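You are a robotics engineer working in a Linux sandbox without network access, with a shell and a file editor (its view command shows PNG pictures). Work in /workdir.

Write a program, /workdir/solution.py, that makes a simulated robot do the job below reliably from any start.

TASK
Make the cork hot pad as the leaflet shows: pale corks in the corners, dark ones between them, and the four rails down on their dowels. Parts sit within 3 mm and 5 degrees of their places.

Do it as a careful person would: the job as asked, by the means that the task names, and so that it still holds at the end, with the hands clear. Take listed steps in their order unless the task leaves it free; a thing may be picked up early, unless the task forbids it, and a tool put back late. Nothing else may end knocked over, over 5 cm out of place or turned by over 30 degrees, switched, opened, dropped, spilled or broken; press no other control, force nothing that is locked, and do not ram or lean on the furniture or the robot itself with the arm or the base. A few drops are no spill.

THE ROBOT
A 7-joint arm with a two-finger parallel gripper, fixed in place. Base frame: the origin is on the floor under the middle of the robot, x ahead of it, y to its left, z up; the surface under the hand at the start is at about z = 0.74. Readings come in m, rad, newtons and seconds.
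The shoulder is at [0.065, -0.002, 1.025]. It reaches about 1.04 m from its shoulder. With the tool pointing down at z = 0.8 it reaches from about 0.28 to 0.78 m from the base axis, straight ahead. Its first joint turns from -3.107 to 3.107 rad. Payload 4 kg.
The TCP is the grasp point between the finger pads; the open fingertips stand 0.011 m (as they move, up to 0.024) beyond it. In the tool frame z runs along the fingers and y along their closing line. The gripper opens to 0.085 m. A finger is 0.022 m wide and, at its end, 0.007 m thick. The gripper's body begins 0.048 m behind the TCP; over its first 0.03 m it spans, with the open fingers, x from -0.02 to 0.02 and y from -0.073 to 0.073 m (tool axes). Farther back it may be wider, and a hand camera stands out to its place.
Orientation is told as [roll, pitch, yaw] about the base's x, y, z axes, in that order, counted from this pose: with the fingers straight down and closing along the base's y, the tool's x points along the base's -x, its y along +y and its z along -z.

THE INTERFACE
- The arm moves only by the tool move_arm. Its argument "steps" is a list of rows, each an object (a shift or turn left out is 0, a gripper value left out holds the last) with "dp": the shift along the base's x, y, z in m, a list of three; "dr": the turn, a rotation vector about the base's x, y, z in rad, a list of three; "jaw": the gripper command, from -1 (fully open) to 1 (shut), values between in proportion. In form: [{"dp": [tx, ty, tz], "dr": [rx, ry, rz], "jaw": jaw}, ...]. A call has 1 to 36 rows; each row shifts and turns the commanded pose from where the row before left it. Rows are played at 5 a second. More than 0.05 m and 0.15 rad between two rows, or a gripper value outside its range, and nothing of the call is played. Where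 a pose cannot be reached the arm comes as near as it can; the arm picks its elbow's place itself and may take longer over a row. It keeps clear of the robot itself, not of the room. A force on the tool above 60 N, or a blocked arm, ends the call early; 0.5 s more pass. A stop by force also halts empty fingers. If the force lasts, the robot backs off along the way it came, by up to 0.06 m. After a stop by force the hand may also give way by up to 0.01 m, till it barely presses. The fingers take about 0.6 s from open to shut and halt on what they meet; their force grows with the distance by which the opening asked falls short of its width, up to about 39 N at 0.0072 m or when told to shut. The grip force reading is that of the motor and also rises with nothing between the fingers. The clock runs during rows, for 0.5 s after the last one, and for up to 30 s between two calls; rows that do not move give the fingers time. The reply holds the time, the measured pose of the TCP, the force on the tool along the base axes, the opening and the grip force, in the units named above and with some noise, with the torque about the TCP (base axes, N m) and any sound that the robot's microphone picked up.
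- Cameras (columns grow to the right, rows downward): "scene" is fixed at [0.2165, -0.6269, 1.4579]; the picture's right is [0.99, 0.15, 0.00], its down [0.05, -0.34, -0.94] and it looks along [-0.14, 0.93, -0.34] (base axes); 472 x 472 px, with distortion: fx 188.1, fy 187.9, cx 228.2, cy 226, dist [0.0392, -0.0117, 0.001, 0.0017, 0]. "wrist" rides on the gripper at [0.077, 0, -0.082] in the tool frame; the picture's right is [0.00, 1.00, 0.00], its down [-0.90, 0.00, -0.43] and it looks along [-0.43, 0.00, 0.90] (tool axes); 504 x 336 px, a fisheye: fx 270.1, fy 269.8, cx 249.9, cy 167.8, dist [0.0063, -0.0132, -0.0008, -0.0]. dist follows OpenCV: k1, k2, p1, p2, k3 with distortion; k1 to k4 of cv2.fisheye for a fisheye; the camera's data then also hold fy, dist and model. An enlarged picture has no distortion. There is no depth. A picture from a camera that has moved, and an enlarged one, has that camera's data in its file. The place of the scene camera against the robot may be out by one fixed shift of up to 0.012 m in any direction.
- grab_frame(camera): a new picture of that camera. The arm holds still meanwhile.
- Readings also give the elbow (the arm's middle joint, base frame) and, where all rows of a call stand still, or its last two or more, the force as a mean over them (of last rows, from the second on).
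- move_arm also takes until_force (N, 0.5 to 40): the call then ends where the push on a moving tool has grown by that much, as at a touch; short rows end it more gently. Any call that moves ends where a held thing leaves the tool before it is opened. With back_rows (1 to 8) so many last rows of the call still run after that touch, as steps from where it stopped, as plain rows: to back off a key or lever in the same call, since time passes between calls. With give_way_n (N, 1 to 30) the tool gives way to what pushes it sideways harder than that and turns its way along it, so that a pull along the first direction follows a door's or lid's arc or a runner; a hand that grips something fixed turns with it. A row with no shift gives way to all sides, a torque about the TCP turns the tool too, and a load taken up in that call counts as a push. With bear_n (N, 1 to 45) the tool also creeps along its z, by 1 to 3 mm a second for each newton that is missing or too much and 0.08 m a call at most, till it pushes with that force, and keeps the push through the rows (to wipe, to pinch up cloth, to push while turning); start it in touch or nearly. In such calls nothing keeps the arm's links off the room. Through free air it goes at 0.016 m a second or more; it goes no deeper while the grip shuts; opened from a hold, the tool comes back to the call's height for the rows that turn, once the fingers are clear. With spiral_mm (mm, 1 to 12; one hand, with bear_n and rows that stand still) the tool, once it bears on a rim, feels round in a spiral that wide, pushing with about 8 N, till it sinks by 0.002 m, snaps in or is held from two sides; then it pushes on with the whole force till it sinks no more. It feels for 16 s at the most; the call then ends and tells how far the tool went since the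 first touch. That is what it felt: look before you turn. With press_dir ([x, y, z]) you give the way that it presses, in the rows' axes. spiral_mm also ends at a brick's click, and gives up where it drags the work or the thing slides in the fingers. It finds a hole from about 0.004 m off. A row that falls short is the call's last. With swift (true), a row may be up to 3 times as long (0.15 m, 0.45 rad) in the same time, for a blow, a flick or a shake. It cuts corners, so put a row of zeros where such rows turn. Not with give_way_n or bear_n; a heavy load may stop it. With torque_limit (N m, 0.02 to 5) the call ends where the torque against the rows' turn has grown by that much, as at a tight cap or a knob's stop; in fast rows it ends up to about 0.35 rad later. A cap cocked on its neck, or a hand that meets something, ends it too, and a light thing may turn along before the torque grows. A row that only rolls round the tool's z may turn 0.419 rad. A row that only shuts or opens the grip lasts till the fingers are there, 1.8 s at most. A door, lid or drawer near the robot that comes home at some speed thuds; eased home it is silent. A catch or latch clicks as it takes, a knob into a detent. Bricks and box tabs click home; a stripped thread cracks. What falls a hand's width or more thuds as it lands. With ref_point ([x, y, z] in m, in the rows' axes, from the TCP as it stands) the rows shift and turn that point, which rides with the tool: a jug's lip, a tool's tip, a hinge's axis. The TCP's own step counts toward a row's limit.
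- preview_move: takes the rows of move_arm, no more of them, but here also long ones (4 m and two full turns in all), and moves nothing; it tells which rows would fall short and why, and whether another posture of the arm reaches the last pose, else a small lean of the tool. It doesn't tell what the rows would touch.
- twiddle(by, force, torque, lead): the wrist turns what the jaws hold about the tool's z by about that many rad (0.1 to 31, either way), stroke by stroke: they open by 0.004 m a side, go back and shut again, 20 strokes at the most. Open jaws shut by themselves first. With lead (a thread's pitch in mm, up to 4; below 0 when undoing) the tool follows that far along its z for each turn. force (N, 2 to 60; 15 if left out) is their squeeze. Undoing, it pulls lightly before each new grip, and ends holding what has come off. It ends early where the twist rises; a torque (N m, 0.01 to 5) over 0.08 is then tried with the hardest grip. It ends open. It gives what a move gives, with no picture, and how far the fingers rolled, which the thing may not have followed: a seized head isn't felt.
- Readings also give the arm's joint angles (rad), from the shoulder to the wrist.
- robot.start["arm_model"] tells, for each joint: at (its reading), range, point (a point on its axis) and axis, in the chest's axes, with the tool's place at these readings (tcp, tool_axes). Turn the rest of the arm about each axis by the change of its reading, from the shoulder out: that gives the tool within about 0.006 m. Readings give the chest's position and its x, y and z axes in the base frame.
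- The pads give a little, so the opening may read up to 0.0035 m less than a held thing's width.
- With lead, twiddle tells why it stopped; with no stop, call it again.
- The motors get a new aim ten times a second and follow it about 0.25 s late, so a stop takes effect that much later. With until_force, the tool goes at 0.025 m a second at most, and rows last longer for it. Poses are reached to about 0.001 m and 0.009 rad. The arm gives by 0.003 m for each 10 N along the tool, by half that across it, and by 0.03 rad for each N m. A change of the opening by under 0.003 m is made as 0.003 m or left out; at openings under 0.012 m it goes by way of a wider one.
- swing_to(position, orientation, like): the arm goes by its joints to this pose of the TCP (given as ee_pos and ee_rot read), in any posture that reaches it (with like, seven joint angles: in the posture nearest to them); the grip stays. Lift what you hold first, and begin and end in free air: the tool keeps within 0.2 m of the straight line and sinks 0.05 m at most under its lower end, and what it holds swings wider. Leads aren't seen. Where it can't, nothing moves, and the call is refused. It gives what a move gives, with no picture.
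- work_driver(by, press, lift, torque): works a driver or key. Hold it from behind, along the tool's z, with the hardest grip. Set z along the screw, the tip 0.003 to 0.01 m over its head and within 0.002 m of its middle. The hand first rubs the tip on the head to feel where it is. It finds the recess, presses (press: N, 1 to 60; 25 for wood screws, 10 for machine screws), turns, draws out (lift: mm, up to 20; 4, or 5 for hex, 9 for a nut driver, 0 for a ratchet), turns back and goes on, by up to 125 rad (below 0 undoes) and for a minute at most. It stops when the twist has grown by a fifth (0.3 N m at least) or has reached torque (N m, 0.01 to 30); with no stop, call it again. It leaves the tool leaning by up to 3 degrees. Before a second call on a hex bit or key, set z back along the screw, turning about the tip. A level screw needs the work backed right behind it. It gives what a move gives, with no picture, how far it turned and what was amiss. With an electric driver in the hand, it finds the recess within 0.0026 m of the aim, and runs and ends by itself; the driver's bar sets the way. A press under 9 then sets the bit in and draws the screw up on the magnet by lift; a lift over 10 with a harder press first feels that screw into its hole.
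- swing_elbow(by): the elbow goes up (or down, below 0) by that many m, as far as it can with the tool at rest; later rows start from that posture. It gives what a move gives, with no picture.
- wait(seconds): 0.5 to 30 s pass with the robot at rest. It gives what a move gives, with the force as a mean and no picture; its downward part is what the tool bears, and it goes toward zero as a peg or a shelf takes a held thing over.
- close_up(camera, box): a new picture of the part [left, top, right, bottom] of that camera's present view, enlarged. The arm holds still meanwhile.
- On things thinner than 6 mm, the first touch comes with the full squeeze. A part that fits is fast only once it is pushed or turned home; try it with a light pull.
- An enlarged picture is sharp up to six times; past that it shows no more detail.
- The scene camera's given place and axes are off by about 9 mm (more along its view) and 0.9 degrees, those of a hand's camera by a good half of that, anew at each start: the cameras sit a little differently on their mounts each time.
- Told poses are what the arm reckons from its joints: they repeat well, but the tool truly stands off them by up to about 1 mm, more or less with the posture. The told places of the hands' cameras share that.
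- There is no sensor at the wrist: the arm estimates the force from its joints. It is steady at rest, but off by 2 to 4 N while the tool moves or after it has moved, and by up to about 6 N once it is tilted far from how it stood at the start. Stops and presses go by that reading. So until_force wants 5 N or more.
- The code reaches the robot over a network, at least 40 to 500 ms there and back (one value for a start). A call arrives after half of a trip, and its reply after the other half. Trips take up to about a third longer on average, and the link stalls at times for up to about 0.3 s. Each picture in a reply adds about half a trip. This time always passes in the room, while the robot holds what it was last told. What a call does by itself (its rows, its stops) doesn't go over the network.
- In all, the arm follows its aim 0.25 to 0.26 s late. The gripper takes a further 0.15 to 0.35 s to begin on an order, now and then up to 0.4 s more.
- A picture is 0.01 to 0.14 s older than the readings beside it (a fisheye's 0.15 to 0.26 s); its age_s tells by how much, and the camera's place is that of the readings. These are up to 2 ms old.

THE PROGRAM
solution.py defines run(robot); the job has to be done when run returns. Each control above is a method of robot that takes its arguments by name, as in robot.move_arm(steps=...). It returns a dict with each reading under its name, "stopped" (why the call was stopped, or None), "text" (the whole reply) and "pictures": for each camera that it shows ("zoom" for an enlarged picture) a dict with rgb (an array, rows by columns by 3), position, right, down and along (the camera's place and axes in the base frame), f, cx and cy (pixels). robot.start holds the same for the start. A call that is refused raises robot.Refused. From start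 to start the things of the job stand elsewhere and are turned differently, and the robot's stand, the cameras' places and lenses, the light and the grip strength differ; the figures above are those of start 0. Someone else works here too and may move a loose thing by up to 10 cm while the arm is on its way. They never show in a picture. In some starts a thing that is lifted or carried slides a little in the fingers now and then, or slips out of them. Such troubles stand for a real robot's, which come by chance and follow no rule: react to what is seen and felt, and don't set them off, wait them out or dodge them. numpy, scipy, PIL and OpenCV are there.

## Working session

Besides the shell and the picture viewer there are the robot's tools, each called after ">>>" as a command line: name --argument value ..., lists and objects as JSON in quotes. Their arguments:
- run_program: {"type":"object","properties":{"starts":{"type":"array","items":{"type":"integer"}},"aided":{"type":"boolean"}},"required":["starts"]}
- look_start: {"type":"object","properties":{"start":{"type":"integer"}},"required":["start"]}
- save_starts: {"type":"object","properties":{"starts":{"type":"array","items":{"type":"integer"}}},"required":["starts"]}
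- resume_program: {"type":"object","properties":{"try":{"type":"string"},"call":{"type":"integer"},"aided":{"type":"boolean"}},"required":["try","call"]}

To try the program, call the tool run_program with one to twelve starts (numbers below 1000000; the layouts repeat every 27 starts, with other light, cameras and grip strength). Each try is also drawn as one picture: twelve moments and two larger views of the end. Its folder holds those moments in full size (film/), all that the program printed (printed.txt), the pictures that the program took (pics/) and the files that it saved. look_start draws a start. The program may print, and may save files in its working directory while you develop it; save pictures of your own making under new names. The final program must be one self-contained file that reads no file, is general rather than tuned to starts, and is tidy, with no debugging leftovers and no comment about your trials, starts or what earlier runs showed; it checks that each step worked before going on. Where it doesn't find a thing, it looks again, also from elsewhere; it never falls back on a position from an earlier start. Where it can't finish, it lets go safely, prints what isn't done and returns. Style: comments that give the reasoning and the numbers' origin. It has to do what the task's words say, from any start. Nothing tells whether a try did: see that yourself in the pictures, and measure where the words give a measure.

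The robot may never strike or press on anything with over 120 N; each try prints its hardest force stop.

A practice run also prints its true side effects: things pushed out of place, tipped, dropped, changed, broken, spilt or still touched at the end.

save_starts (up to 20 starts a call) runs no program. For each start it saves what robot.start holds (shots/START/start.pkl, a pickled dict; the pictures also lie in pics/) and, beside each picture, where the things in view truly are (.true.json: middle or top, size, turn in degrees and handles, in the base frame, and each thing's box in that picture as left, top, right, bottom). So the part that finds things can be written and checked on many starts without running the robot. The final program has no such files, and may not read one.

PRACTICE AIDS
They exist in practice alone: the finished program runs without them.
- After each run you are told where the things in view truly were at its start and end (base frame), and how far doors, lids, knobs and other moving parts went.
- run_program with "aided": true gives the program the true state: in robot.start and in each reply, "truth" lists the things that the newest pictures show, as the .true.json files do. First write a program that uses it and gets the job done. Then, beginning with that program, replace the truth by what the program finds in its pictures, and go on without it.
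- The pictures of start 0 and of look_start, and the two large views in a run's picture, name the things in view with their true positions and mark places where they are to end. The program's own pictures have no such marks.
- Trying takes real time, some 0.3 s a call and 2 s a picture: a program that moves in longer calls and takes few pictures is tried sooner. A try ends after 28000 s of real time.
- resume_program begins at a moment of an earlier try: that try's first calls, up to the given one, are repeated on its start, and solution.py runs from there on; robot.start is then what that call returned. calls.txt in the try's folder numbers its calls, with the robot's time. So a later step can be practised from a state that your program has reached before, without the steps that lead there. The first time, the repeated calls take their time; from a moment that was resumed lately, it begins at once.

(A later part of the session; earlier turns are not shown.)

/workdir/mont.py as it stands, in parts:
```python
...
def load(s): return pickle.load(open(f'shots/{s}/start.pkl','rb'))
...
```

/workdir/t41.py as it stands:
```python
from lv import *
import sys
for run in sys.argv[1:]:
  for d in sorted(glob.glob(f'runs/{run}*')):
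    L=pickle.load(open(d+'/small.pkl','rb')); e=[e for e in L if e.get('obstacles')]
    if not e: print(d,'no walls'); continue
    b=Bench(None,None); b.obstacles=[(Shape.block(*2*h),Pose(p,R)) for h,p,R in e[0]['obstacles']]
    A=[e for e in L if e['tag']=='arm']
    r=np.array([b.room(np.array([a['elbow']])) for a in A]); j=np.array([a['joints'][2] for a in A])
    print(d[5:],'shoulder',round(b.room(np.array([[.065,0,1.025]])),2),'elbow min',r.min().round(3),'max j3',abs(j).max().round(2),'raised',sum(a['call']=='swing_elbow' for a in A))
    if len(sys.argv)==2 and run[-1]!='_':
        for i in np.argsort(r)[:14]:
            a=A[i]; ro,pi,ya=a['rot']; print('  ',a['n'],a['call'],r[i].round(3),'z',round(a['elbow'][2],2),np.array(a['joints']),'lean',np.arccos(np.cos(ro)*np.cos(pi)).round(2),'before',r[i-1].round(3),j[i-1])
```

>>> run_program --starts '[139,140,141,142,143,144,145,146,147,148,149,150]'

```text
start 139: the program ran to its end; ended at 849 s after 553 calls; force stops 0; side effects: none; picture: runs/040_start139/film.png
truly, at the start (base frame, m): hot pad base middle [0.47, 0.377, 0.754], turned -40.0 degrees; frame rail middle [0.327, 0.272, 0.748], turned -57.0 degrees; frame rail middle [0.274, 0.216, 0.748], turned -56.0 degrees; frame rail middle [0.229, 0.673, 0.748], turned 18.0 degrees; frame rail middle [0.608, 0.031, 0.748], turned 24.0 degrees; pale wine cork middle [0.66, 0.304, 0.751], turned -74.0 degrees; pale wine cork middle [0.279, 0.424, 0.751], turned -53.0 degrees; pale wine cork middle [0.305, 0.604, 0.751], turned -40.0 degrees; pale wine cork middle [0.628, 0.18, 0.751], turned -83.0 degrees; pale wine cork middle [0.202, 0.493, 0.751], turned 139.0 degrees; pale wine cork middle [0.214, 0.381, 0.751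], turned 78.0 degrees; pale wine cork middle [0.386, 0.575, 0.751], turned -30.0 degrees; pale wine cork middle [0.518, 0.219, 0.751], turned -55.0 degrees; dark wine cork middle [0.721, 0.232, 0.751], turned 7.0 degrees; dark wine cork middle [0.356, 0.505, 0.751], turned -16.0 degrees; dark wine cork middle [0.149, 0.461, 0.751], turned -74.0 degrees
truly, at the end (base frame, m): hot pad base middle [0.47, 0.377, 0.754], turned -40.0 degrees; frame rail middle [0.42, 0.303, 0.758], turned -40.0 degrees; frame rail middle [0.396, 0.427, 0.758], turned -129.0 degrees; frame rail middle [0.519, 0.451, 0.758], turned -40.0 degrees; frame rail middle [0.544, 0.328, 0.758], turned 51.0 degrees; pale wine cork middle [0.55, 0.393, 0.761], turned -39.0 degrees; pale wine cork middle [0.471, 0.461, 0.761], turned -40.0 degrees; pale wine cork middle [0.454, 0.44, 0.761], turned -40.0 degrees; pale wine cork middle [0.535, 0.374, 0.761], turned -39.0 degrees; pale wine cork middle [0.484, 0.314, 0.761], turned 141.0 degrees; pale wine cork middle [0.389, 0.36, 0.761], turned 140.0 degrees; pale wine cork middle [0.469, 0.294, 0.761], turned -40.0 degrees; pale wine cork middle [0.405, 0.381, 0.761], turned -40.0 degrees; dark wine cork middle [0.519, 0.337, 0.761], turned 50.0 degrees; dark wine cork middle [0.44, 0.403, 0.761], turned 50.0 degrees; dark wine cork middle [0.5, 0.352, 0.761], turned -130.0 degrees
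The hot pad is assembled.

start 140: the program ran to its end; ended at 875 s after 560 calls; force stops 0; side effects: none; picture: runs/040_start140/film.png
truly, at the start (base frame, m): hot pad base middle [0.496, 0.382, 0.754], turned -44.0 degrees; frame rail middle [0.392, 0.293, 0.748], turned -37.0 degrees; frame rail middle [0.335, 0.239, 0.748], turned -50.0 degrees; frame rail middle [0.187, 0.526, 0.748], turned 35.0 degrees; frame rail middle [0.767, 0.105, 0.748], turned 29.0 degrees; pale wine cork middle [0.68, 0.166, 0.751], turned -65.0 degrees; pale wine cork middle [0.335, 0.433, 0.751], turned -70.0 degrees; pale wine cork middle [0.373, 0.623, 0.751], turned -40.0 degrees; pale wine cork middle [0.433, 0.128, 0.751], turned -39.0 degrees; pale wine cork middle [0.262, 0.498, 0.751], turned -14.0 degrees; pale wine cork middle [0.296, 0.39, 0.751], turned -11.0 degrees; pale wine cork middle [0.421, 0.534, 0.751], turned -24.0 degrees; pale wine cork middle [0.575, 0.203, 0.751], turned -60.0 degrees; dark wine cork middle [0.767, 0.292, 0.751], turned -46.0 degrees; dark wine cork middle [0.369, 0.498, 0.751], turned -26.0 degrees; dark wine cork middle [0.178, 0.436, 0.751], turned -129.0 degrees
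truly, at the end (base frame, m): hot pad base middle [0.495, 0.382, 0.754], turned -44.0 degrees; frame rail middle [0.44, 0.312, 0.758], turned -44.0 degrees; frame rail middle [0.55, 0.452, 0.758], turned -44.0 degrees; frame rail middle [0.426, 0.438, 0.758], turned 45.0 degrees; frame rail middle [0.565, 0.327, 0.758], turned 46.0 degrees; pale wine cork middle [0.56, 0.374, 0.761], turned -44.0 degrees; pale wine cork middle [0.487, 0.3, 0.761], turned -44.0 degrees; pale wine cork middle [0.485, 0.447, 0.761], turned -44.0 degrees; pale wine cork middle [0.504, 0.319, 0.761], turned -44.0 degrees; pale wine cork middle [0.412, 0.373, 0.761], turned -44.0 degrees; pale wine cork middle [0.43, 0.391, 0.761], turned -44.0 degrees; pale wine cork middle [0.503, 0.464, 0.761], turned -44.0 degrees; pale wine cork middle [0.577, 0.392, 0.761], turned -44.0 degrees; dark wine cork middle [0.543, 0.337, 0.761], turned -134.0 degrees; dark wine cork middle [0.468, 0.409, 0.761], turned 46.0 degrees; dark wine cork middle [0.523, 0.355, 0.761], turned -134.0 degrees
The hot pad is assembled.

start 141: the program ran to its end; ended at 1165 s after 647 calls; force stops 0; side effects: none; picture: runs/040_start141/film.png
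truly, at the start (base frame, m): hot pad base middle [0.567, 0.453, 0.754], turned -43.0 degrees; frame rail middle [0.504, 0.306, 0.748], turned -40.0 degrees; frame rail middle [0.387, 0.327, 0.748], turned -58.0 degrees; frame rail middle [0.31, 0.688, 0.748], turned 32.0 degrees; frame rail middle [0.741, 0.156, 0.748], turned 35.0 degrees; pale wine cork middle [0.755, 0.265, 0.751], turned -87.0 degrees; pale wine cork middle [0.401, 0.521, 0.751], turned -46.0 degrees; pale wine cork middle [0.449, 0.633, 0.751], turned -51.0 degrees; pale wine cork middle [0.579, 0.13, 0.751], turned -30.0 degrees; pale wine cork middle [0.36, 0.578, 0.751], turned -64.0 degrees; pale wine cork middle [0.397, 0.413, 0.751], turned 111.0 degrees; pale wine cork middle [0.534, 0.625, 0.751], turned -40.0 degrees; pale wine cork middle [0.632, 0.313, 0.751], turned -53.0 degrees; dark wine cork middle [0.756, 0.418, 0.751], turned -47.0 degrees; dark wine cork middle [0.375, 0.489, 0.751], turned -45.0 degrees; dark wine cork middle [0.3, 0.436, 0.751], turned -29.0 degrees
truly, at the end (base frame, m): hot pad base middle [0.53, 0.413, 0.754], turned -43.0 degrees; frame rail middle [0.477, 0.342, 0.758], turned -43.0 degrees; frame rail middle [0.584, 0.484, 0.758], turned -43.0 degrees; frame rail middle [0.601, 0.36, 0.758], turned 47.0 degrees; frame rail middle [0.459, 0.466, 0.758], turned 47.0 degrees; pale wine cork middle [0.593, 0.407, 0.761], turned -41.0 degrees; pale wine cork middle [0.519, 0.475, 0.761], turned -43.0 degrees; pale wine cork middle [0.543, 0.349, 0.761], turned -43.0 degrees; pale wine cork middle [0.61, 0.426, 0.761], turned -43.0 degrees; pale wine cork middle [0.466, 0.42, 0.761], turned -43.0 degrees; pale wine cork middle [0.537, 0.494,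 0.761], turned 137.0 degrees; pale wine cork middle [0.526, 0.33, 0.761], turned -43.0 degrees; pale wine cork middle [0.448, 0.401, 0.761], turned -43.0 degrees; dark wine cork middle [0.555, 0.458, 0.761], turned -133.0 degrees; dark wine cork middle [0.484, 0.457, 0.761], turned -133.0 degrees; dark wine cork middle [0.486, 0.385, 0.761], turned 47.0 degrees
Drawing the base 57 mm nearer, to reach the seat of a rail.
Drawing the base 23 mm nearer, to reach the seat of a rail.
The hot pad is assembled.

start 142: the program ran to its end; ended at 1016 s after 584 calls; force stops 0; side effects: none; picture: runs/040_start142/film.png
truly, at the start (base frame, m): hot pad base middle [0.528, 0.463, 0.754], turned -43.0 degrees; frame rail middle [0.427, 0.366, 0.748], turned -38.0 degrees; frame rail middle [0.363, 0.28, 0.748], turned -63.0 degrees; frame rail middle [0.173, 0.576, 0.748], turned 23.0 degrees; frame rail middle [0.677, 0.126, 0.748], turned 24.0 degrees; pale wine cork middle [0.696, 0.432, 0.751], turned -45.0 degrees; pale wine cork middle [0.365, 0.513, 0.751], turned -43.0 degrees; pale wine cork middle [0.417, 0.702, 0.751], turned -30.0 degrees; pale wine cork middle [0.489, 0.164, 0.751], turned -11.0 degrees; pale wine cork middle [0.299, 0.549, 0.751], turned -156.0 degrees; pale wine cork middle [0.269, 0.414, 0.751], turned -41.0 degrees; pale wine cork middle [0.442, 0.632, 0.751], turned -54.0 degrees; pale wine cork middle [0.587, 0.278, 0.751], turned -63.0 degrees; dark wine cork middle [0.74, 0.307, 0.751], turned -32.0 degrees; dark wine cork middle [0.397, 0.566, 0.751], turned -68.0 degrees; dark wine cork middle [0.2, 0.418, 0.751], turned -52.0 degrees
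truly, at the end (base frame, m): hot pad base middle [0.507, 0.437, 0.754], turned -43.0 degrees; frame rail middle [0.453, 0.366, 0.758], turned -43.0 degrees; frame rail middle [0.56, 0.508, 0.758], turned -43.0 degrees; frame rail middle [0.436, 0.491, 0.758], turned 47.0 degrees; frame rail middle [0.577, 0.384, 0.758], turned 47.0 degrees; pale wine cork middle [0.571, 0.43, 0.761], turned -43.0 degrees; pale wine cork middle [0.513, 0.52, 0.761], turned -43.0 degrees; pale wine cork middle [0.501, 0.355, 0.761], turned -43.0 degrees; pale wine cork middle [0.519, 0.374, 0.761], turned -43.0 degrees; pale wine cork middle [0.426, 0.425, 0.761], turned 137.0 degrees; pale wine cork middle [0.443, 0.444, 0.761], turned -43.0 degrees; pale wine cork middle [0.495, 0.5, 0.761], turned -43.0 degrees; pale wine cork middle [0.589, 0.449, 0.761], turned -43.0 degrees; dark wine cork middle [0.554, 0.395, 0.761], turned 47.0 degrees; dark wine cork middle [0.479, 0.464, 0.761], turned -132.0 degrees; dark wine cork middle [0.535, 0.411, 0.761], turned -133.0 degrees
Drawing the base 37 mm nearer, to reach the seat of a rail.
Drawing the base 5 mm nearer, to reach the seat of a rail.
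The hot pad is assembled.

start 143: the program ran to its end; ended at 873 s after 555 calls; force stops 0; side effects: none; picture: runs/040_start143/film.png
truly, at the start (base frame, m): hot pad base middle [0.424, 0.439, 0.754], turned -37.0 degrees; frame rail middle [0.313, 0.341, 0.748], turned -39.0 degrees; frame rail middle [0.299, 0.278, 0.748], turned -51.0 degrees; frame rail middle [0.171, 0.624, 0.748], turned 34.0 degrees; frame rail middle [0.739, 0.254, 0.748], turned 75.0 degrees; pale wine cork middle [0.605, 0.258, 0.751], turned -48.0 degrees; pale wine cork middle [0.268, 0.493, 0.751], turned -49.0 degrees; pale wine cork middle [0.314, 0.714, 0.751], turned -31.0 degrees; pale wine cork middle [0.474, 0.134, 0.751], turned -44.0 degrees; pale wine cork middle [0.201, 0.561, 0.751], turned 88.0 degrees; pale wine cork middle [0.229, 0.466, 0.751], turned -36.0 degrees; pale wine cork middle [0.369, 0.661, 0.751], turned 37.0 degrees; pale wine cork middle [0.503, 0.278, 0.751], turned -53.0 degrees; dark wine cork middle [0.7, 0.38, 0.751], turned -124.0 degrees; dark wine cork middle [0.296, 0.537, 0.751], turned -34.0 degrees; dark wine cork middle [0.144, 0.411, 0.751], turned -41.0 degrees
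truly, at the end (base frame, m): hot pad base middle [0.424, 0.439, 0.754], turned -37.0 degrees; frame rail middle [0.378, 0.364, 0.758], turned -38.0 degrees; frame rail middle [0.348, 0.486, 0.758], turned -128.0 degrees; frame rail middle [0.471, 0.515, 0.758], turned -38.0 degrees; frame rail middle [0.5, 0.393, 0.758], turned 53.0 degrees; pale wine cork middle [0.504, 0.459, 0.761], turned -37.0 degrees; pale wine cork middle [0.422, 0.523, 0.761], turned -38.0 degrees; pale wine cork middle [0.426, 0.356, 0.761], turned -37.0 degrees; pale wine cork middle [0.489, 0.438, 0.761], turned -38.0 degrees; pale wine cork middle [0.343, 0.419, 0.761], turned 143.0 degrees; pale wine cork middle [0.406, 0.501, 0.761], turned -38.0 degrees; pale wine cork middle [0.441, 0.376, 0.761], turned -37.0 degrees; pale wine cork middle [0.359, 0.44, 0.761], turned -37.0 degrees; dark wine cork middle [0.454, 0.416, 0.761], turned -128.0 degrees; dark wine cork middle [0.394, 0.462, 0.761], turned 53.0 degrees; dark wine cork middle [0.382, 0.405, 0.761], turned -128.0 degrees
The hot pad is assembled.

start 144: the program ran to its end; ended at 891 s after 552 calls; force stops 0; side effects: none; picture: runs/040_start144/film.png
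truly, at the start (base frame, m): hot pad base middle [0.459, 0.362, 0.754], turned -42.0 degrees; frame rail middle [0.347, 0.261, 0.748], turned -39.0 degrees; frame rail middle [0.301, 0.201, 0.748], turned -62.0 degrees; frame rail middle [0.195, 0.644, 0.748], turned 31.0 degrees; frame rail middle [0.657, 0.12, 0.748], turned 45.0 degrees; pale wine cork middle [0.599, 0.193, 0.751], turned -80.0 degrees; pale wine cork middle [0.28, 0.435, 0.751], turned -38.0 degrees; pale wine cork middle [0.314, 0.628, 0.751], turned -20.0 degrees; pale wine cork middle [0.4, 0.076, 0.751], turned -51.0 degrees; pale wine cork middle [0.224, 0.478, 0.751], turned 108.0 degrees; pale wine cork middle [0.218, 0.3, 0.751], turned -55.0 degrees; pale wine cork middle [0.376, 0.517, 0.751], turned -176.0 degrees; pale wine cork middle [0.51, 0.171, 0.751], turned -22.0 degrees; dark wine cork middle [0.686, 0.248, 0.751], turned -17.0 degrees; dark wine cork middle [0.313, 0.472, 0.751], turned -66.0 degrees; dark wine cork middle [0.121, 0.421, 0.751], turned -65.0 degrees
truly, at the end (base frame, m): hot pad base middle [0.459, 0.361, 0.754], turned -41.0 degrees; frame rail middle [0.407, 0.289, 0.758], turned -42.0 degrees; frame rail middle [0.387, 0.413, 0.758], turned -132.0 degrees; frame rail middle [0.531, 0.31, 0.758], turned 49.0 degrees; frame rail middle [0.51, 0.434, 0.758], turned -41.0 degrees; pale wine cork middle [0.541, 0.375, 0.761], turned -41.0 degrees; pale wine cork middle [0.445, 0.425, 0.761], turned -42.0 degrees; pale wine cork middle [0.455, 0.279, 0.761], turned -42.0 degrees; pale wine cork middle [0.472, 0.298, 0.761], turned -42.0 degrees; pale wine cork middle [0.394, 0.367, 0.761], turned 138.0 degrees; pale wine cork middle [0.376, 0.347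, 0.761], turned -41.0 degrees; pale wine cork middle [0.462, 0.444, 0.761], turned 138.0 degrees; pale wine cork middle [0.523, 0.357, 0.761], turned -41.0 degrees; dark wine cork middle [0.502, 0.392, 0.761], turned 48.0 degrees; dark wine cork middle [0.429, 0.387, 0.761], turned -131.0 degrees; dark wine cork middle [0.486, 0.336, 0.761], turned -131.0 degrees
The hot pad is assembled.

start 145: the program ran to its end; ended at 901 s after 584 calls; force stops 0; side effects: none; picture: runs/040_start145/film.png
truly, at the start (base frame, m): hot pad base middle [0.494, 0.326, 0.754], turned -42.0 degrees; frame rail middle [0.377, 0.223, 0.748], turned -55.0 degrees; frame rail middle [0.351, 0.143, 0.748], turned -37.0 degrees; frame rail middle [0.218, 0.606, 0.748], turned 32.0 degrees; frame rail middle [0.713, 0.091, 0.748], turned 31.0 degrees; pale wine cork middle [0.696, 0.268, 0.751], turned -92.0 degrees; pale wine cork middle [0.298, 0.397, 0.751], turned -41.0 degrees; pale wine cork middle [0.387, 0.599, 0.751], turned -57.0 degrees; pale wine cork middle [0.508, 0.012, 0.751], turned -31.0 degrees; pale wine cork middle [0.201, 0.336, 0.751], turned -13.0 degrees; pale wine cork middle [0.228, 0.257, 0.751], turned -37.0 degrees; pale wine cork middle [0.432, 0.478, 0.751], turned -52.0 degrees; pale wine cork middle [0.564, 0.163, 0.751], turned -64.0 degrees; dark wine cork middle [0.747, 0.226, 0.751], turned -28.0 degrees; dark wine cork middle [0.347, 0.445, 0.751], turned -36.0 degrees; dark wine cork middle [0.169, 0.405, 0.751], turned -81.0 degrees
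truly, at the end (base frame, m): hot pad base middle [0.495, 0.326, 0.754], turned -42.0 degrees; frame rail middle [0.442, 0.254, 0.758], turned -42.0 degrees; frame rail middle [0.423, 0.378, 0.758], turned 48.0 degrees; frame rail middle [0.566, 0.273, 0.758], turned 48.0 degrees; frame rail middle [0.547, 0.398, 0.758], turned -42.0 degrees; pale wine cork middle [0.577, 0.34, 0.761], turned -42.0 degrees; pale wine cork middle [0.482, 0.389, 0.761], turned -42.0 degrees; pale wine cork middle [0.49, 0.244, 0.761], turned -42.0 degrees; pale wine cork middle [0.56, 0.32, 0.761], turned -42.0 degrees; pale wine cork middle [0.507, 0.262, 0.761], turned -41.0 degrees; pale wine cork middle [0.43, 0.331, 0.761], turned -42.0 degrees; pale wine cork middle [0.5, 0.409, 0.761], turned -42.0 degrees; pale wine cork middle [0.413, 0.313, 0.761], turned -42.0 degrees; dark wine cork middle [0.543, 0.282, 0.761], turned 48.0 degrees; dark wine cork middle [0.466, 0.351, 0.761], turned 48.0 degrees; dark wine cork middle [0.524, 0.301, 0.761], turned -132.0 degrees
A rail has slipped out of the fingers.
The hot pad is assembled.

start 146: the program ran to its end; ended at 971 s after 609 calls; force stops 0; side effects: none; picture: runs/040_start146/film.png
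truly, at the start (base frame, m): hot pad base middle [0.377, 0.47, 0.754], turned -43.0 degrees; frame rail middle [0.323, 0.343, 0.748], turned -46.0 degrees; frame rail middle [0.175, 0.419, 0.748], turned -47.0 degrees; frame rail middle [0.068, 0.625, 0.748], turned 66.0 degrees; frame rail middle [0.672, 0.265, 0.748], turned 59.0 degrees; pale wine cork middle [0.579, 0.295, 0.751], turned -61.0 degrees; pale wine cork middle [0.219, 0.55, 0.751], turned -176.0 degrees; pale wine cork middle [0.353, 0.669, 0.751], turned -41.0 degrees; pale wine cork middle [0.519, 0.182, 0.751], turned -75.0 degrees; pale wine cork middle [0.23, 0.703, 0.751], turned -51.0 degrees; pale wine cork middle [0.176, 0.503, 0.751], turned -33.0 degrees; pale wine cork middle [0.316, 0.646, 0.751], turned -46.0 degrees; pale wine cork middle [0.286, 0.306, 0.751], turned -46.0 degrees; dark wine cork middle [0.661, 0.406, 0.751], turned 88.0 degrees; dark wine cork middle [0.284, 0.591, 0.751], turned -39.0 degrees; dark wine cork middle [0.09, 0.526, 0.751], turned -40.0 degrees
truly, at the end (base frame, m): hot pad base middle [0.398, 0.448, 0.754], turned -43.0 degrees; frame rail middle [0.345, 0.376, 0.758], turned -43.0 degrees; frame rail middle [0.469, 0.394, 0.758], turned -133.0 degrees; frame rail middle [0.327, 0.501, 0.758], turned 47.0 degrees; frame rail middle [0.452, 0.519, 0.758], turned 137.0 degrees; pale wine cork middle [0.48, 0.459, 0.761], turned -43.0 degrees; pale wine cork middle [0.386, 0.511, 0.761], turned 137.0 degrees; pale wine cork middle [0.316, 0.434, 0.761], turned -43.0 degrees; pale wine cork middle [0.462, 0.44, 0.761], turned -43.0 degrees; pale wine cork middle [0.41, 0.383, 0.761], turned -43.0 degrees; pale wine cork middle [0.334, 0.454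, 0.761], turned -43.0 degrees; pale wine cork middle [0.404, 0.531, 0.761], turned -43.0 degrees; pale wine cork middle [0.393, 0.365, 0.761], turned -42.0 degrees; dark wine cork middle [0.445, 0.404, 0.761], turned 47.0 degrees; dark wine cork middle [0.37, 0.474, 0.761], turned 47.0 degrees; dark wine cork middle [0.426, 0.422, 0.761], turned -133.0 degrees
The hot pad is assembled.

start 147: the program ran to its end; ended at 1165 s after 633 calls; force stops 0; side effects: none; picture: runs/040_start147/film.png
truly, at the start (base frame, m): hot pad base middle [0.402, 0.397, 0.754], turned -39.0 degrees; frame rail middle [0.295, 0.301, 0.748], turned -37.0 degrees; frame rail middle [0.31, 0.217, 0.748], turned -46.0 degrees; frame rail middle [0.183, 0.649, 0.748], turned 27.0 degrees; frame rail middle [0.666, 0.193, 0.748], turned 49.0 degrees; pale wine cork middle [0.583, 0.199, 0.751], turned 134.0 degrees; pale wine cork middle [0.227, 0.471, 0.751], turned -83.0 degrees; pale wine cork middle [0.339, 0.611, 0.751], turned -26.0 degrees; pale wine cork middle [0.436, 0.096, 0.751], turned -143.0 degrees; pale wine cork middle [0.168, 0.519, 0.751], turned -15.0 degrees; pale wine cork middle [0.143, 0.408, 0.751], turned -19.0 degrees; pale wine cork middle [0.297, 0.573, 0.751], turned -48.0 degrees; pale wine cork middle [0.48, 0.22, 0.751], turned -59.0 degrees; dark wine cork middle [0.616, 0.252, 0.751], turned 147.0 degrees; dark wine cork middle [0.263, 0.505, 0.751], turned -44.0 degrees; dark wine cork middle [0.072, 0.431, 0.751], turned -36.0 degrees
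truly, at the end (base frame, m): hot pad base middle [0.402, 0.397, 0.754], turned -39.0 degrees; frame rail middle [0.477, 0.348, 0.758], turned 51.0 degrees; frame rail middle [0.354, 0.322, 0.758], turned -39.0 degrees; frame rail middle [0.329, 0.446, 0.758], turned 51.0 degrees; frame rail middle [0.451, 0.471, 0.758], turned -39.0 degrees; pale wine cork middle [0.483, 0.414, 0.761], turned 141.0 degrees; pale wine cork middle [0.387, 0.459, 0.761], turned -39.0 degrees; pale wine cork middle [0.419, 0.333, 0.761], turned -39.0 degrees; pale wine cork middle [0.403, 0.314, 0.761], turned -39.0 degrees; pale wine cork middle [0.322, 0.379, 0.761], turned -39.0 degrees; pale wine cork middle [0.337, 0.399, 0.761], turned -39.0 degrees; pale wine cork middle [0.403, 0.479, 0.761], turned -39.0 degrees; pale wine cork middle [0.468, 0.393, 0.761], turned -39.0 degrees; dark wine cork middle [0.427, 0.446, 0.761], turned -129.0 degrees; dark wine cork middle [0.372, 0.422, 0.761], turned -129.0 degrees; dark wine cork middle [0.434, 0.373, 0.761], turned 51.0 degrees
A pale cork has slipped out of the fingers.
A rail has slipped out of the fingers.
A rail has slid in the fingers.
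The hot pad is assembled.

start 148: the program ran to its end; ended at 887 s after 557 calls; force stops 0; side effects: none; picture: runs/040_start148/film.png
truly, at the start (base frame, m): hot pad base middle [0.526, 0.364, 0.754], turned -50.0 degrees; frame rail middle [0.436, 0.25, 0.748], turned -41.0 degrees; frame rail middle [0.393, 0.194, 0.748], turned -32.0 degrees; frame rail middle [0.287, 0.622, 0.748], turned 42.0 degrees; frame rail middle [0.775, 0.136, 0.748], turned 66.0 degrees; pale wine cork middle [0.684, 0.175, 0.751], turned -61.0 degrees; pale wine cork middle [0.37, 0.429, 0.751], turned -46.0 degrees; pale wine cork middle [0.488, 0.581, 0.751], turned 0.0 degrees; pale wine cork middle [0.629, 0.085, 0.751], turned -52.0 degrees; pale wine cork middle [0.277, 0.487, 0.751], turned -52.0 degrees; pale wine cork middle [0.295, 0.357, 0.751], turned -29.0 degrees; pale wine cork middle [0.403, 0.553, 0.751], turned -53.0 degrees; pale wine cork middle [0.589, 0.214, 0.751], turned -47.0 degrees; dark wine cork middle [0.738, 0.251, 0.751], turned -69.0 degrees; dark wine cork middle [0.399, 0.463, 0.751], turned -55.0 degrees; dark wine cork middle [0.221, 0.429, 0.751], turned -38.0 degrees
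truly, at the end (base frame, m): hot pad base middle [0.525, 0.365, 0.754], turned -50.0 degrees; frame rail middle [0.463, 0.301, 0.758], turned -50.0 degrees; frame rail middle [0.587, 0.429, 0.758], turned -50.0 degrees; frame rail middle [0.462, 0.427, 0.758], turned 40.0 degrees; frame rail middle [0.589, 0.303, 0.758], turned 40.0 degrees; pale wine cork middle [0.588, 0.349, 0.761], turned -50.0 degrees; pale wine cork middle [0.542, 0.447, 0.761], turned -50.0 degrees; pale wine cork middle [0.508, 0.284, 0.761], turned -50.0 degrees; pale wine cork middle [0.529, 0.3, 0.761], turned -50.0 degrees; pale wine cork middle [0.441, 0.364, 0.761], turned -50.0 degrees; pale wine cork middle [0.461, 0.38, 0.761], turned -50.0 degrees; pale wine cork middle [0.521, 0.43, 0.761], turned -50.0 degrees; pale wine cork middle [0.609, 0.367, 0.761], turned -50.0 degrees; dark wine cork middle [0.557, 0.409, 0.761], turned -140.0 degrees; dark wine cork middle [0.5, 0.395, 0.761], turned -140.0 degrees; dark wine cork middle [0.551, 0.335, 0.761], turned 40.0 degrees
The hot pad is assembled.

start 149: the program ran to its end; ended at 963 s after 555 calls; force stops 0; side effects: none; picture: runs/040_start149/film.png
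truly, at the start (base frame, m): hot pad base middle [0.534, 0.345, 0.754], turned -48.0 degrees; frame rail middle [0.43, 0.23, 0.748], turned -49.0 degrees; frame rail middle [0.397, 0.165, 0.748], turned -40.0 degrees; frame rail middle [0.315, 0.599, 0.748], turned 19.0 degrees; frame rail middle [0.72, 0.061, 0.748], turned 49.0 degrees; pale wine cork middle [0.716, 0.146, 0.751], turned -60.0 degrees; pale wine cork middle [0.362, 0.39, 0.751], turned -41.0 degrees; pale wine cork middle [0.465, 0.557, 0.751], turned -49.0 degrees; pale wine cork middle [0.548, 0.067, 0.751], turned 108.0 degrees; pale wine cork middle [0.306, 0.46, 0.751], turned -105.0 degrees; pale wine cork middle [0.294, 0.316, 0.751], turned -21.0 degrees; pale wine cork middle [0.448, 0.479, 0.751], turned -48.0 degrees; pale wine cork middle [0.594, 0.192, 0.751], turned -33.0 degrees; dark wine cork middle [0.733, 0.192, 0.751], turned -43.0 degrees; dark wine cork middle [0.41, 0.444, 0.751], turned -38.0 degrees; dark wine cork middle [0.242, 0.366, 0.751], turned -61.0 degrees
truly, at the end (base frame, m): hot pad base middle [0.532, 0.347, 0.754], turned -47.0 degrees; frame rail middle [0.474, 0.28, 0.758], turned -47.0 degrees; frame rail middle [0.466, 0.405, 0.758], turned 44.0 degrees; frame rail middle [0.591, 0.415, 0.758], turned -47.0 degrees; frame rail middle [0.599, 0.289, 0.758], turned 43.0 degrees; pale wine cork middle [0.615, 0.353, 0.761], turned -47.0 degrees; pale wine cork middle [0.524, 0.411, 0.761], turned -47.0 degrees; pale wine cork middle [0.521, 0.266, 0.761], turned -47.0 degrees; pale wine cork middle [0.596, 0.336, 0.761], turned 133.0 degrees; pale wine cork middle [0.539, 0.284, 0.761], turned -47.0 degrees; pale wine cork middle [0.468, 0.358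, 0.761], turned -47.0 degrees; pale wine cork middle [0.543, 0.429, 0.761], turned -46.0 degrees; pale wine cork middle [0.45, 0.341, 0.761], turned -46.0 degrees; dark wine cork middle [0.58, 0.374, 0.761], turned 43.0 degrees; dark wine cork middle [0.506, 0.376, 0.761], turned 43.0 degrees; dark wine cork middle [0.485, 0.321, 0.761], turned -137.0 degrees
The hot pad is assembled.

start 150: the program ran to its end; ended at 1017 s after 570 calls; force stops 0; side effects: none; picture: runs/040_start150/film.png
truly, at the start (base frame, m): hot pad base middle [0.571, 0.388, 0.754], turned -41.0 degrees; frame rail middle [0.474, 0.269, 0.748], turned -45.0 degrees; frame rail middle [0.481, 0.186, 0.748], turned -39.0 degrees; frame rail middle [0.272, 0.51, 0.748], turned 56.0 degrees; frame rail middle [0.888, 0.166, 0.748], turned 23.0 degrees; pale wine cork middle [0.789, 0.316, 0.751], turned -61.0 degrees; pale wine cork middle [0.377, 0.297, 0.751], turned -66.0 degrees; pale wine cork middle [0.446, 0.617, 0.751], turned 40.0 degrees; pale wine cork middle [0.691, 0.061, 0.751], turned -68.0 degrees; pale wine cork middle [0.4, 0.464, 0.751], turned -60.0 degrees; pale wine cork middle [0.379, 0.409, 0.751], turned -33.0 degrees; pale wine cork middle [0.472, 0.531, 0.751], turned -37.0 degrees; pale wine cork middle [0.668, 0.209, 0.751], turned -49.0 degrees; dark wine cork middle [0.75, 0.188, 0.751], turned -56.0 degrees; dark wine cork middle [0.453, 0.48, 0.751], turned -40.0 degrees; dark wine cork middle [0.304, 0.427, 0.751], turned -147.0 degrees
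truly, at the end (base frame, m): hot pad base middle [0.561, 0.378, 0.754], turned -40.0 degrees; frame rail middle [0.511, 0.304, 0.758], turned -40.0 degrees; frame rail middle [0.488, 0.427, 0.758], turned 50.0 degrees; frame rail middle [0.611, 0.452, 0.758], turned 140.0 degrees; frame rail middle [0.635, 0.328, 0.758], turned 50.0 degrees; pale wine cork middle [0.576, 0.315, 0.761], turned -40.0 degrees; pale wine cork middle [0.479, 0.362, 0.761], turned -40.0 degrees; pale wine cork middle [0.559, 0.295, 0.761], turned -40.0 degrees; pale wine cork middle [0.625, 0.375, 0.761], turned -40.0 degrees; pale wine cork middle [0.546, 0.442, 0.761], turned -40.0 degrees; pale wine cork middle [0.496, 0.382, 0.761], turned -40.0 degrees; pale wine cork middle [0.562, 0.46, 0.761], turned -40.0 degrees; pale wine cork middle [0.642, 0.394, 0.761], turned -40.0 degrees; dark wine cork middle [0.584, 0.426, 0.761], turned -130.0 degrees; dark wine cork middle [0.531, 0.403, 0.761], turned 50.0 degrees; dark wine cork middle [0.591, 0.353, 0.761], turned -129.0 degrees
Drawing the base 15 mm nearer, to reach the seat of a rail.
The hot pad is assembled.
```

```bash
cd /workdir && cat endv.py; python3 endv.py 040; python3 t41.py 040_ ; grep -hE "stepped|take failed" runs/040*/log.txt | cut -c1-110; grep -h stop runs/040*/log.txt | grep -v "as much as was asked" | cut -c1-130
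```

```text
# tile the last wrist pictures that the program took in each run of a prefix
import sys,glob
from PIL import Image,ImageDraw
ds=sorted(glob.glob(f'runs/{sys.argv[1]}*'))
ims=[]
for d in ds:
    f=sorted(glob.glob(d+'/pics/*wrist.png'))[-1]
    im=Image.open(f).convert('RGB'); ImageDraw.Draw(im).text((4,4),d[5:]+' '+f.split('/')[-1],fill=(255,255,0)); ims.append(im)
c=3; r=(len(ims)+c-1)//c
W,H=ims[0].size
m=Image.new('RGB',(W*c,H*r))
for i,im in enumerate(ims): m.paste(im,(i%c*W,i//c*H))
m.save('v/m.png'); print(m.size)
(1512, 1344)
040_start139 shoulder 0.43 elbow min 0.209 max j3 0.64 raised 4
040_start140 shoulder 0.37 elbow min 0.169 max j3 0.66 raised 2
040_start141 shoulder 0.38 elbow min 0.197 max j3 0.78 raised 1
040_start142 shoulder 0.43 elbow min 0.236 max j3 0.75 raised 2
040_start143 shoulder 0.47 elbow min 0.253 max j3 0.7 raised 1
040_start144 shoulder 0.42 elbow min 0.2 max j3 0.67 raised 4
040_start145 shoulder 0.38 elbow min 0.185 max j3 0.63 raised 2
040_start146 shoulder 0.53 elbow min 0.276 max j3 0.72 raised 3
040_start147 shoulder 0.47 elbow min 0.229 max j3 0.7 raised 6
040_start148 shoulder 0.38 elbow min 0.218 max j3 0.6 raised 1
040_start149 shoulder 0.32 elbow min 0.147 max j3 0.62 raised 1
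040_start150 shoulder 0.33 elbow min 0.191 max j3 0.7 raised 3
49 t74.6 stepped back pale (False, [0.0, 0.0, 0.0])
68 t107.4 stepped back pale (False, [0.0, 0.0, 0.0])
108 t180.2 stepped back pale (False, [0.0, 0.0, 0.0])
108 t174.3 stepped back pale (False, [0.0, 0.0, 0.0])
112 t179.7 stepped back pale (True, [-0.0, 0.2, 0.0])
218 t359.6 stepped back rail (True, [0.0, 0.0, 0.0])
393 t641.9 stepped back dark (True, [0.0, 0.0, 0.0])
397 t651.4 stepped back rail (True, [-0.4, -0.2, 0.0])
87 t162.0 stepped back pale (False, [0.0, 0.0, 0.0])
187 t331.4 stepped back pale (False, [0.0, 0.0, 0.0])
457 t716.3 stop move_arm stopped in row 5: the held thing left the tool; the commanded pose is now the measured one
173 t325.8 stop move_arm stopped in row 4: the held thing left the tool; the commanded pose is now the measured one
404 t753.0 stop move_arm stopped in row 4: the held thing left the tool; the commanded pose is now the measured one
```

View /workdir/v/m.png

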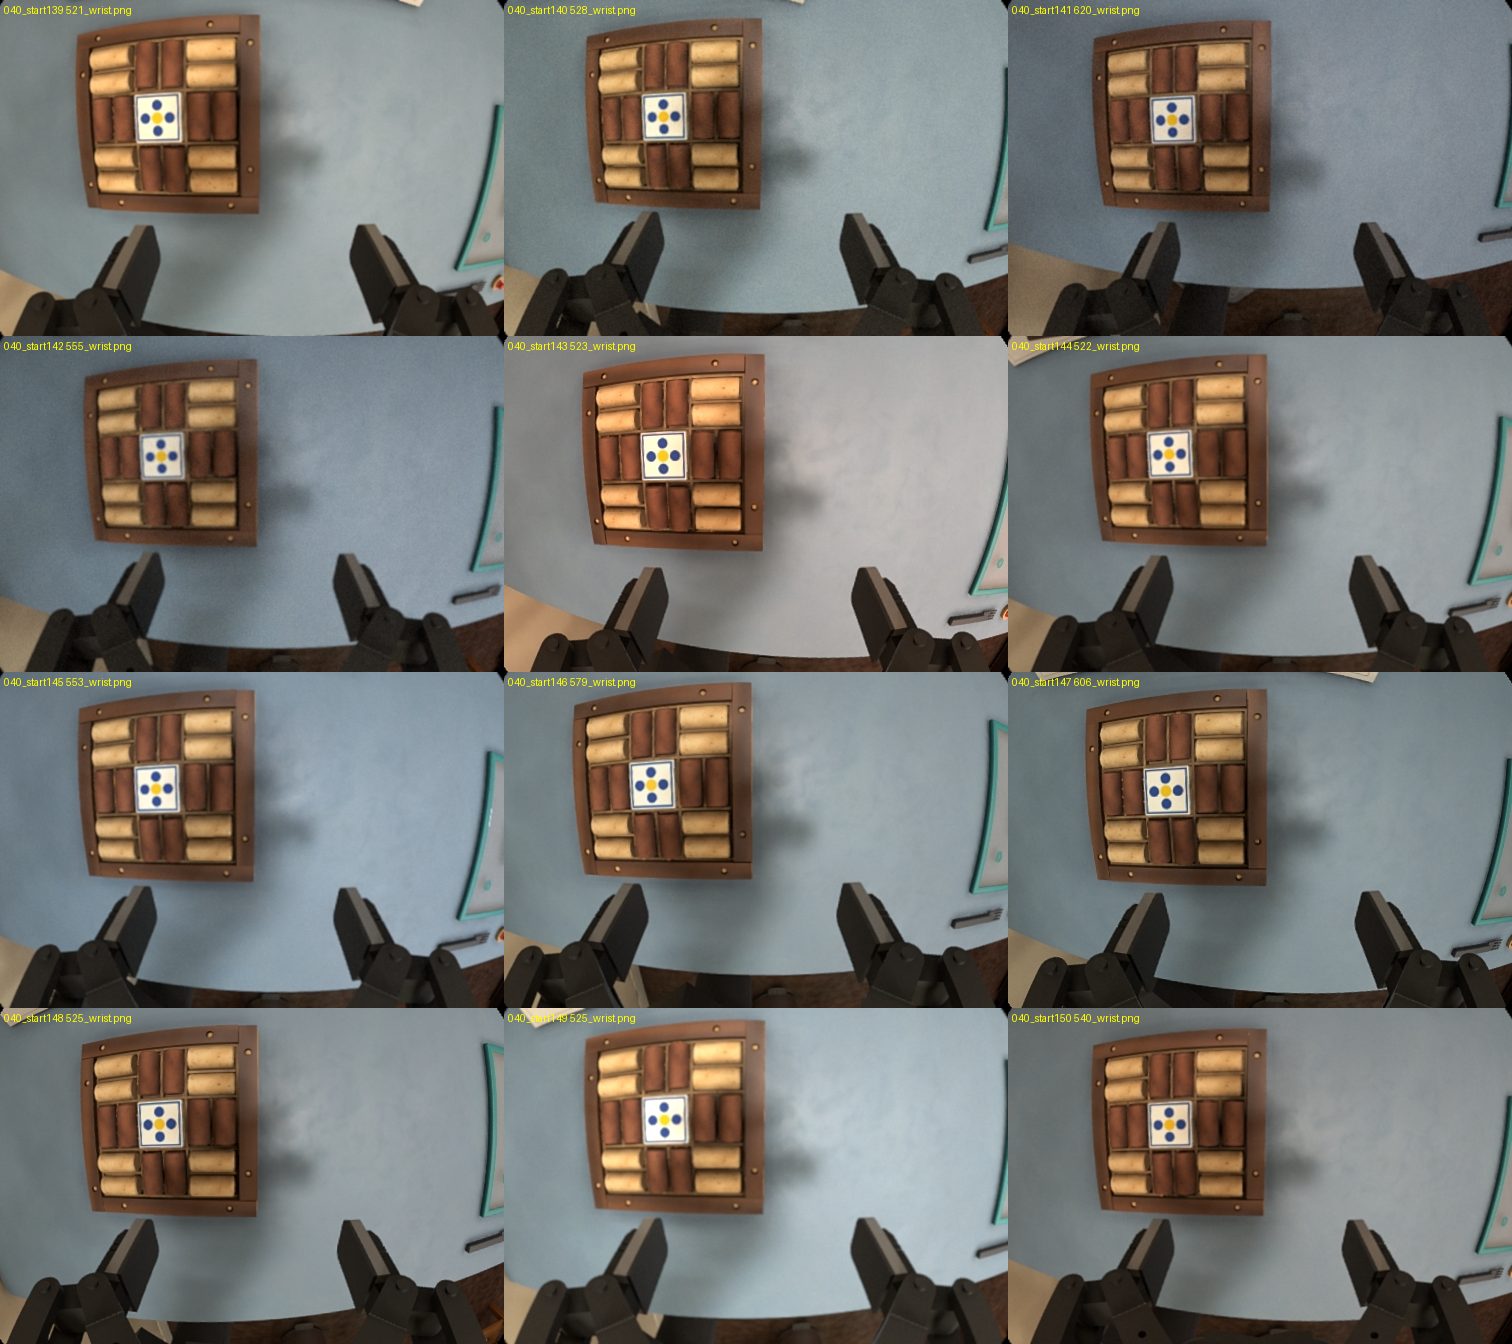

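```bash
cd /workdir && for s in 141 142; do grep -B4 -A3 drawn runs/040_start$s/log.txt | cut -c1-140; echo; done; python3 - <<'E'
import pickle,cv2,numpy as np
L=pickle.load(open('runs/040_start141/log.pkl','rb'))
D=[i for i,e in enumerate(L) if e['tag']=='drawn']
ims=[]
for i in D:
    P=[e for e in L[:i] if e['tag']=='pic'][-2:]
    ims.append(np.hstack([p['pic']['rgb'][:,:,::-1] for p in P]))
    print([ (e['n'],np.round(e['p'],4).tolist()) for e in L[:i] if e['tag']=='arm'][-5:])
cv2.imwrite('v/m.png',np.vstack(ims))
E
```

```text
457 t836.7 track (268, 0.98, 43.4) ([-0.4, -0.4, 0.0], 0.2)
457 t836.7 track (265, 0.96, 40.2) ([-0.1, 0.1, 0.0], -0.03)
459 t839.7 side 5 0
461 t846.5 stop move_arm stopped in row 11: the force on the tool changed by as much as was asked; the commanded pose now lies on the row's 
464 t849.1 drawn (0.057, 0.25) [-0.5, 110.1, 79.9] 50.3
468 t854.5 track (268, 0.97, 43.3) ([0.2, 0.6, 0.0], 0.14)
468 t854.5 track (266, 0.97, 41.0) ([-0.2, 0.1, 0.0], 0.0)
470 t857.5 side 5 0
475 t866.1 drawn (0.023, 0.15) [-0.2, 110.5, 80.7] 50.3
479 t871.5 track (268, 0.98, 42.9) ([0.2, 0.4, 0.0], -0.07)
479 t871.5 track (265, 0.97, 40.3) ([-0.1, -0.0, 0.0], -0.03)
481 t875.4 side 29 0

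384 t682.7 touched -0.2 8.0 F [-1.5  0.   0.5]
389 t690.2 track (269, 0.91, 44.0) ([-0.2, -0.3, 0.0], 0.0)
389 t690.2 track (266, 0.9, 40.3) ([0.2, 0.0, 0.0], 0.01)
391 t693.1 side 5 0
396 t702.0 drawn (0.037, 0.29) [-0.1, 106.5, 79.7] 50.0
400 t707.1 track (268, 0.92, 42.9) ([0.3, 1.9, 0.0], 0.25)
400 t707.1 track (265, 0.86, 40.0) ([1.0, -0.1, 0.0], -0.03)
402 t710.0 side 5 0
407 t717.7 drawn (0.005, 0.09) [0.3, 111.3, 80.6] 50.0
411 t723.1 track (268, 0.96, 43.2) ([-0.8, 1.2, 0.0], -0.05)
411 t723.1 track (265, 0.87, 38.6) ([0.3, -0.6, 0.0], -0.04)
413 t726.9 side 18 0

[(458, [0.6428, 0.5348, 0.8203]), (460, [0.6426, 0.5349, 0.7649]), (461, [0.6147, 0.5061, 0.7731]), (462, [0.6185, 0.5093, 0.7722]), (463, [0.6181, 0.5092, 0.8196])]
[(469, [0.6217, 0.5126, 0.8204]), (471, [0.6212, 0.5121, 0.7639]), (472, [0.6017, 0.4913, 0.7661]), (473, [0.6043, 0.4935, 0.7639]), (474, [0.6041, 0.4939, 0.8204])]
```

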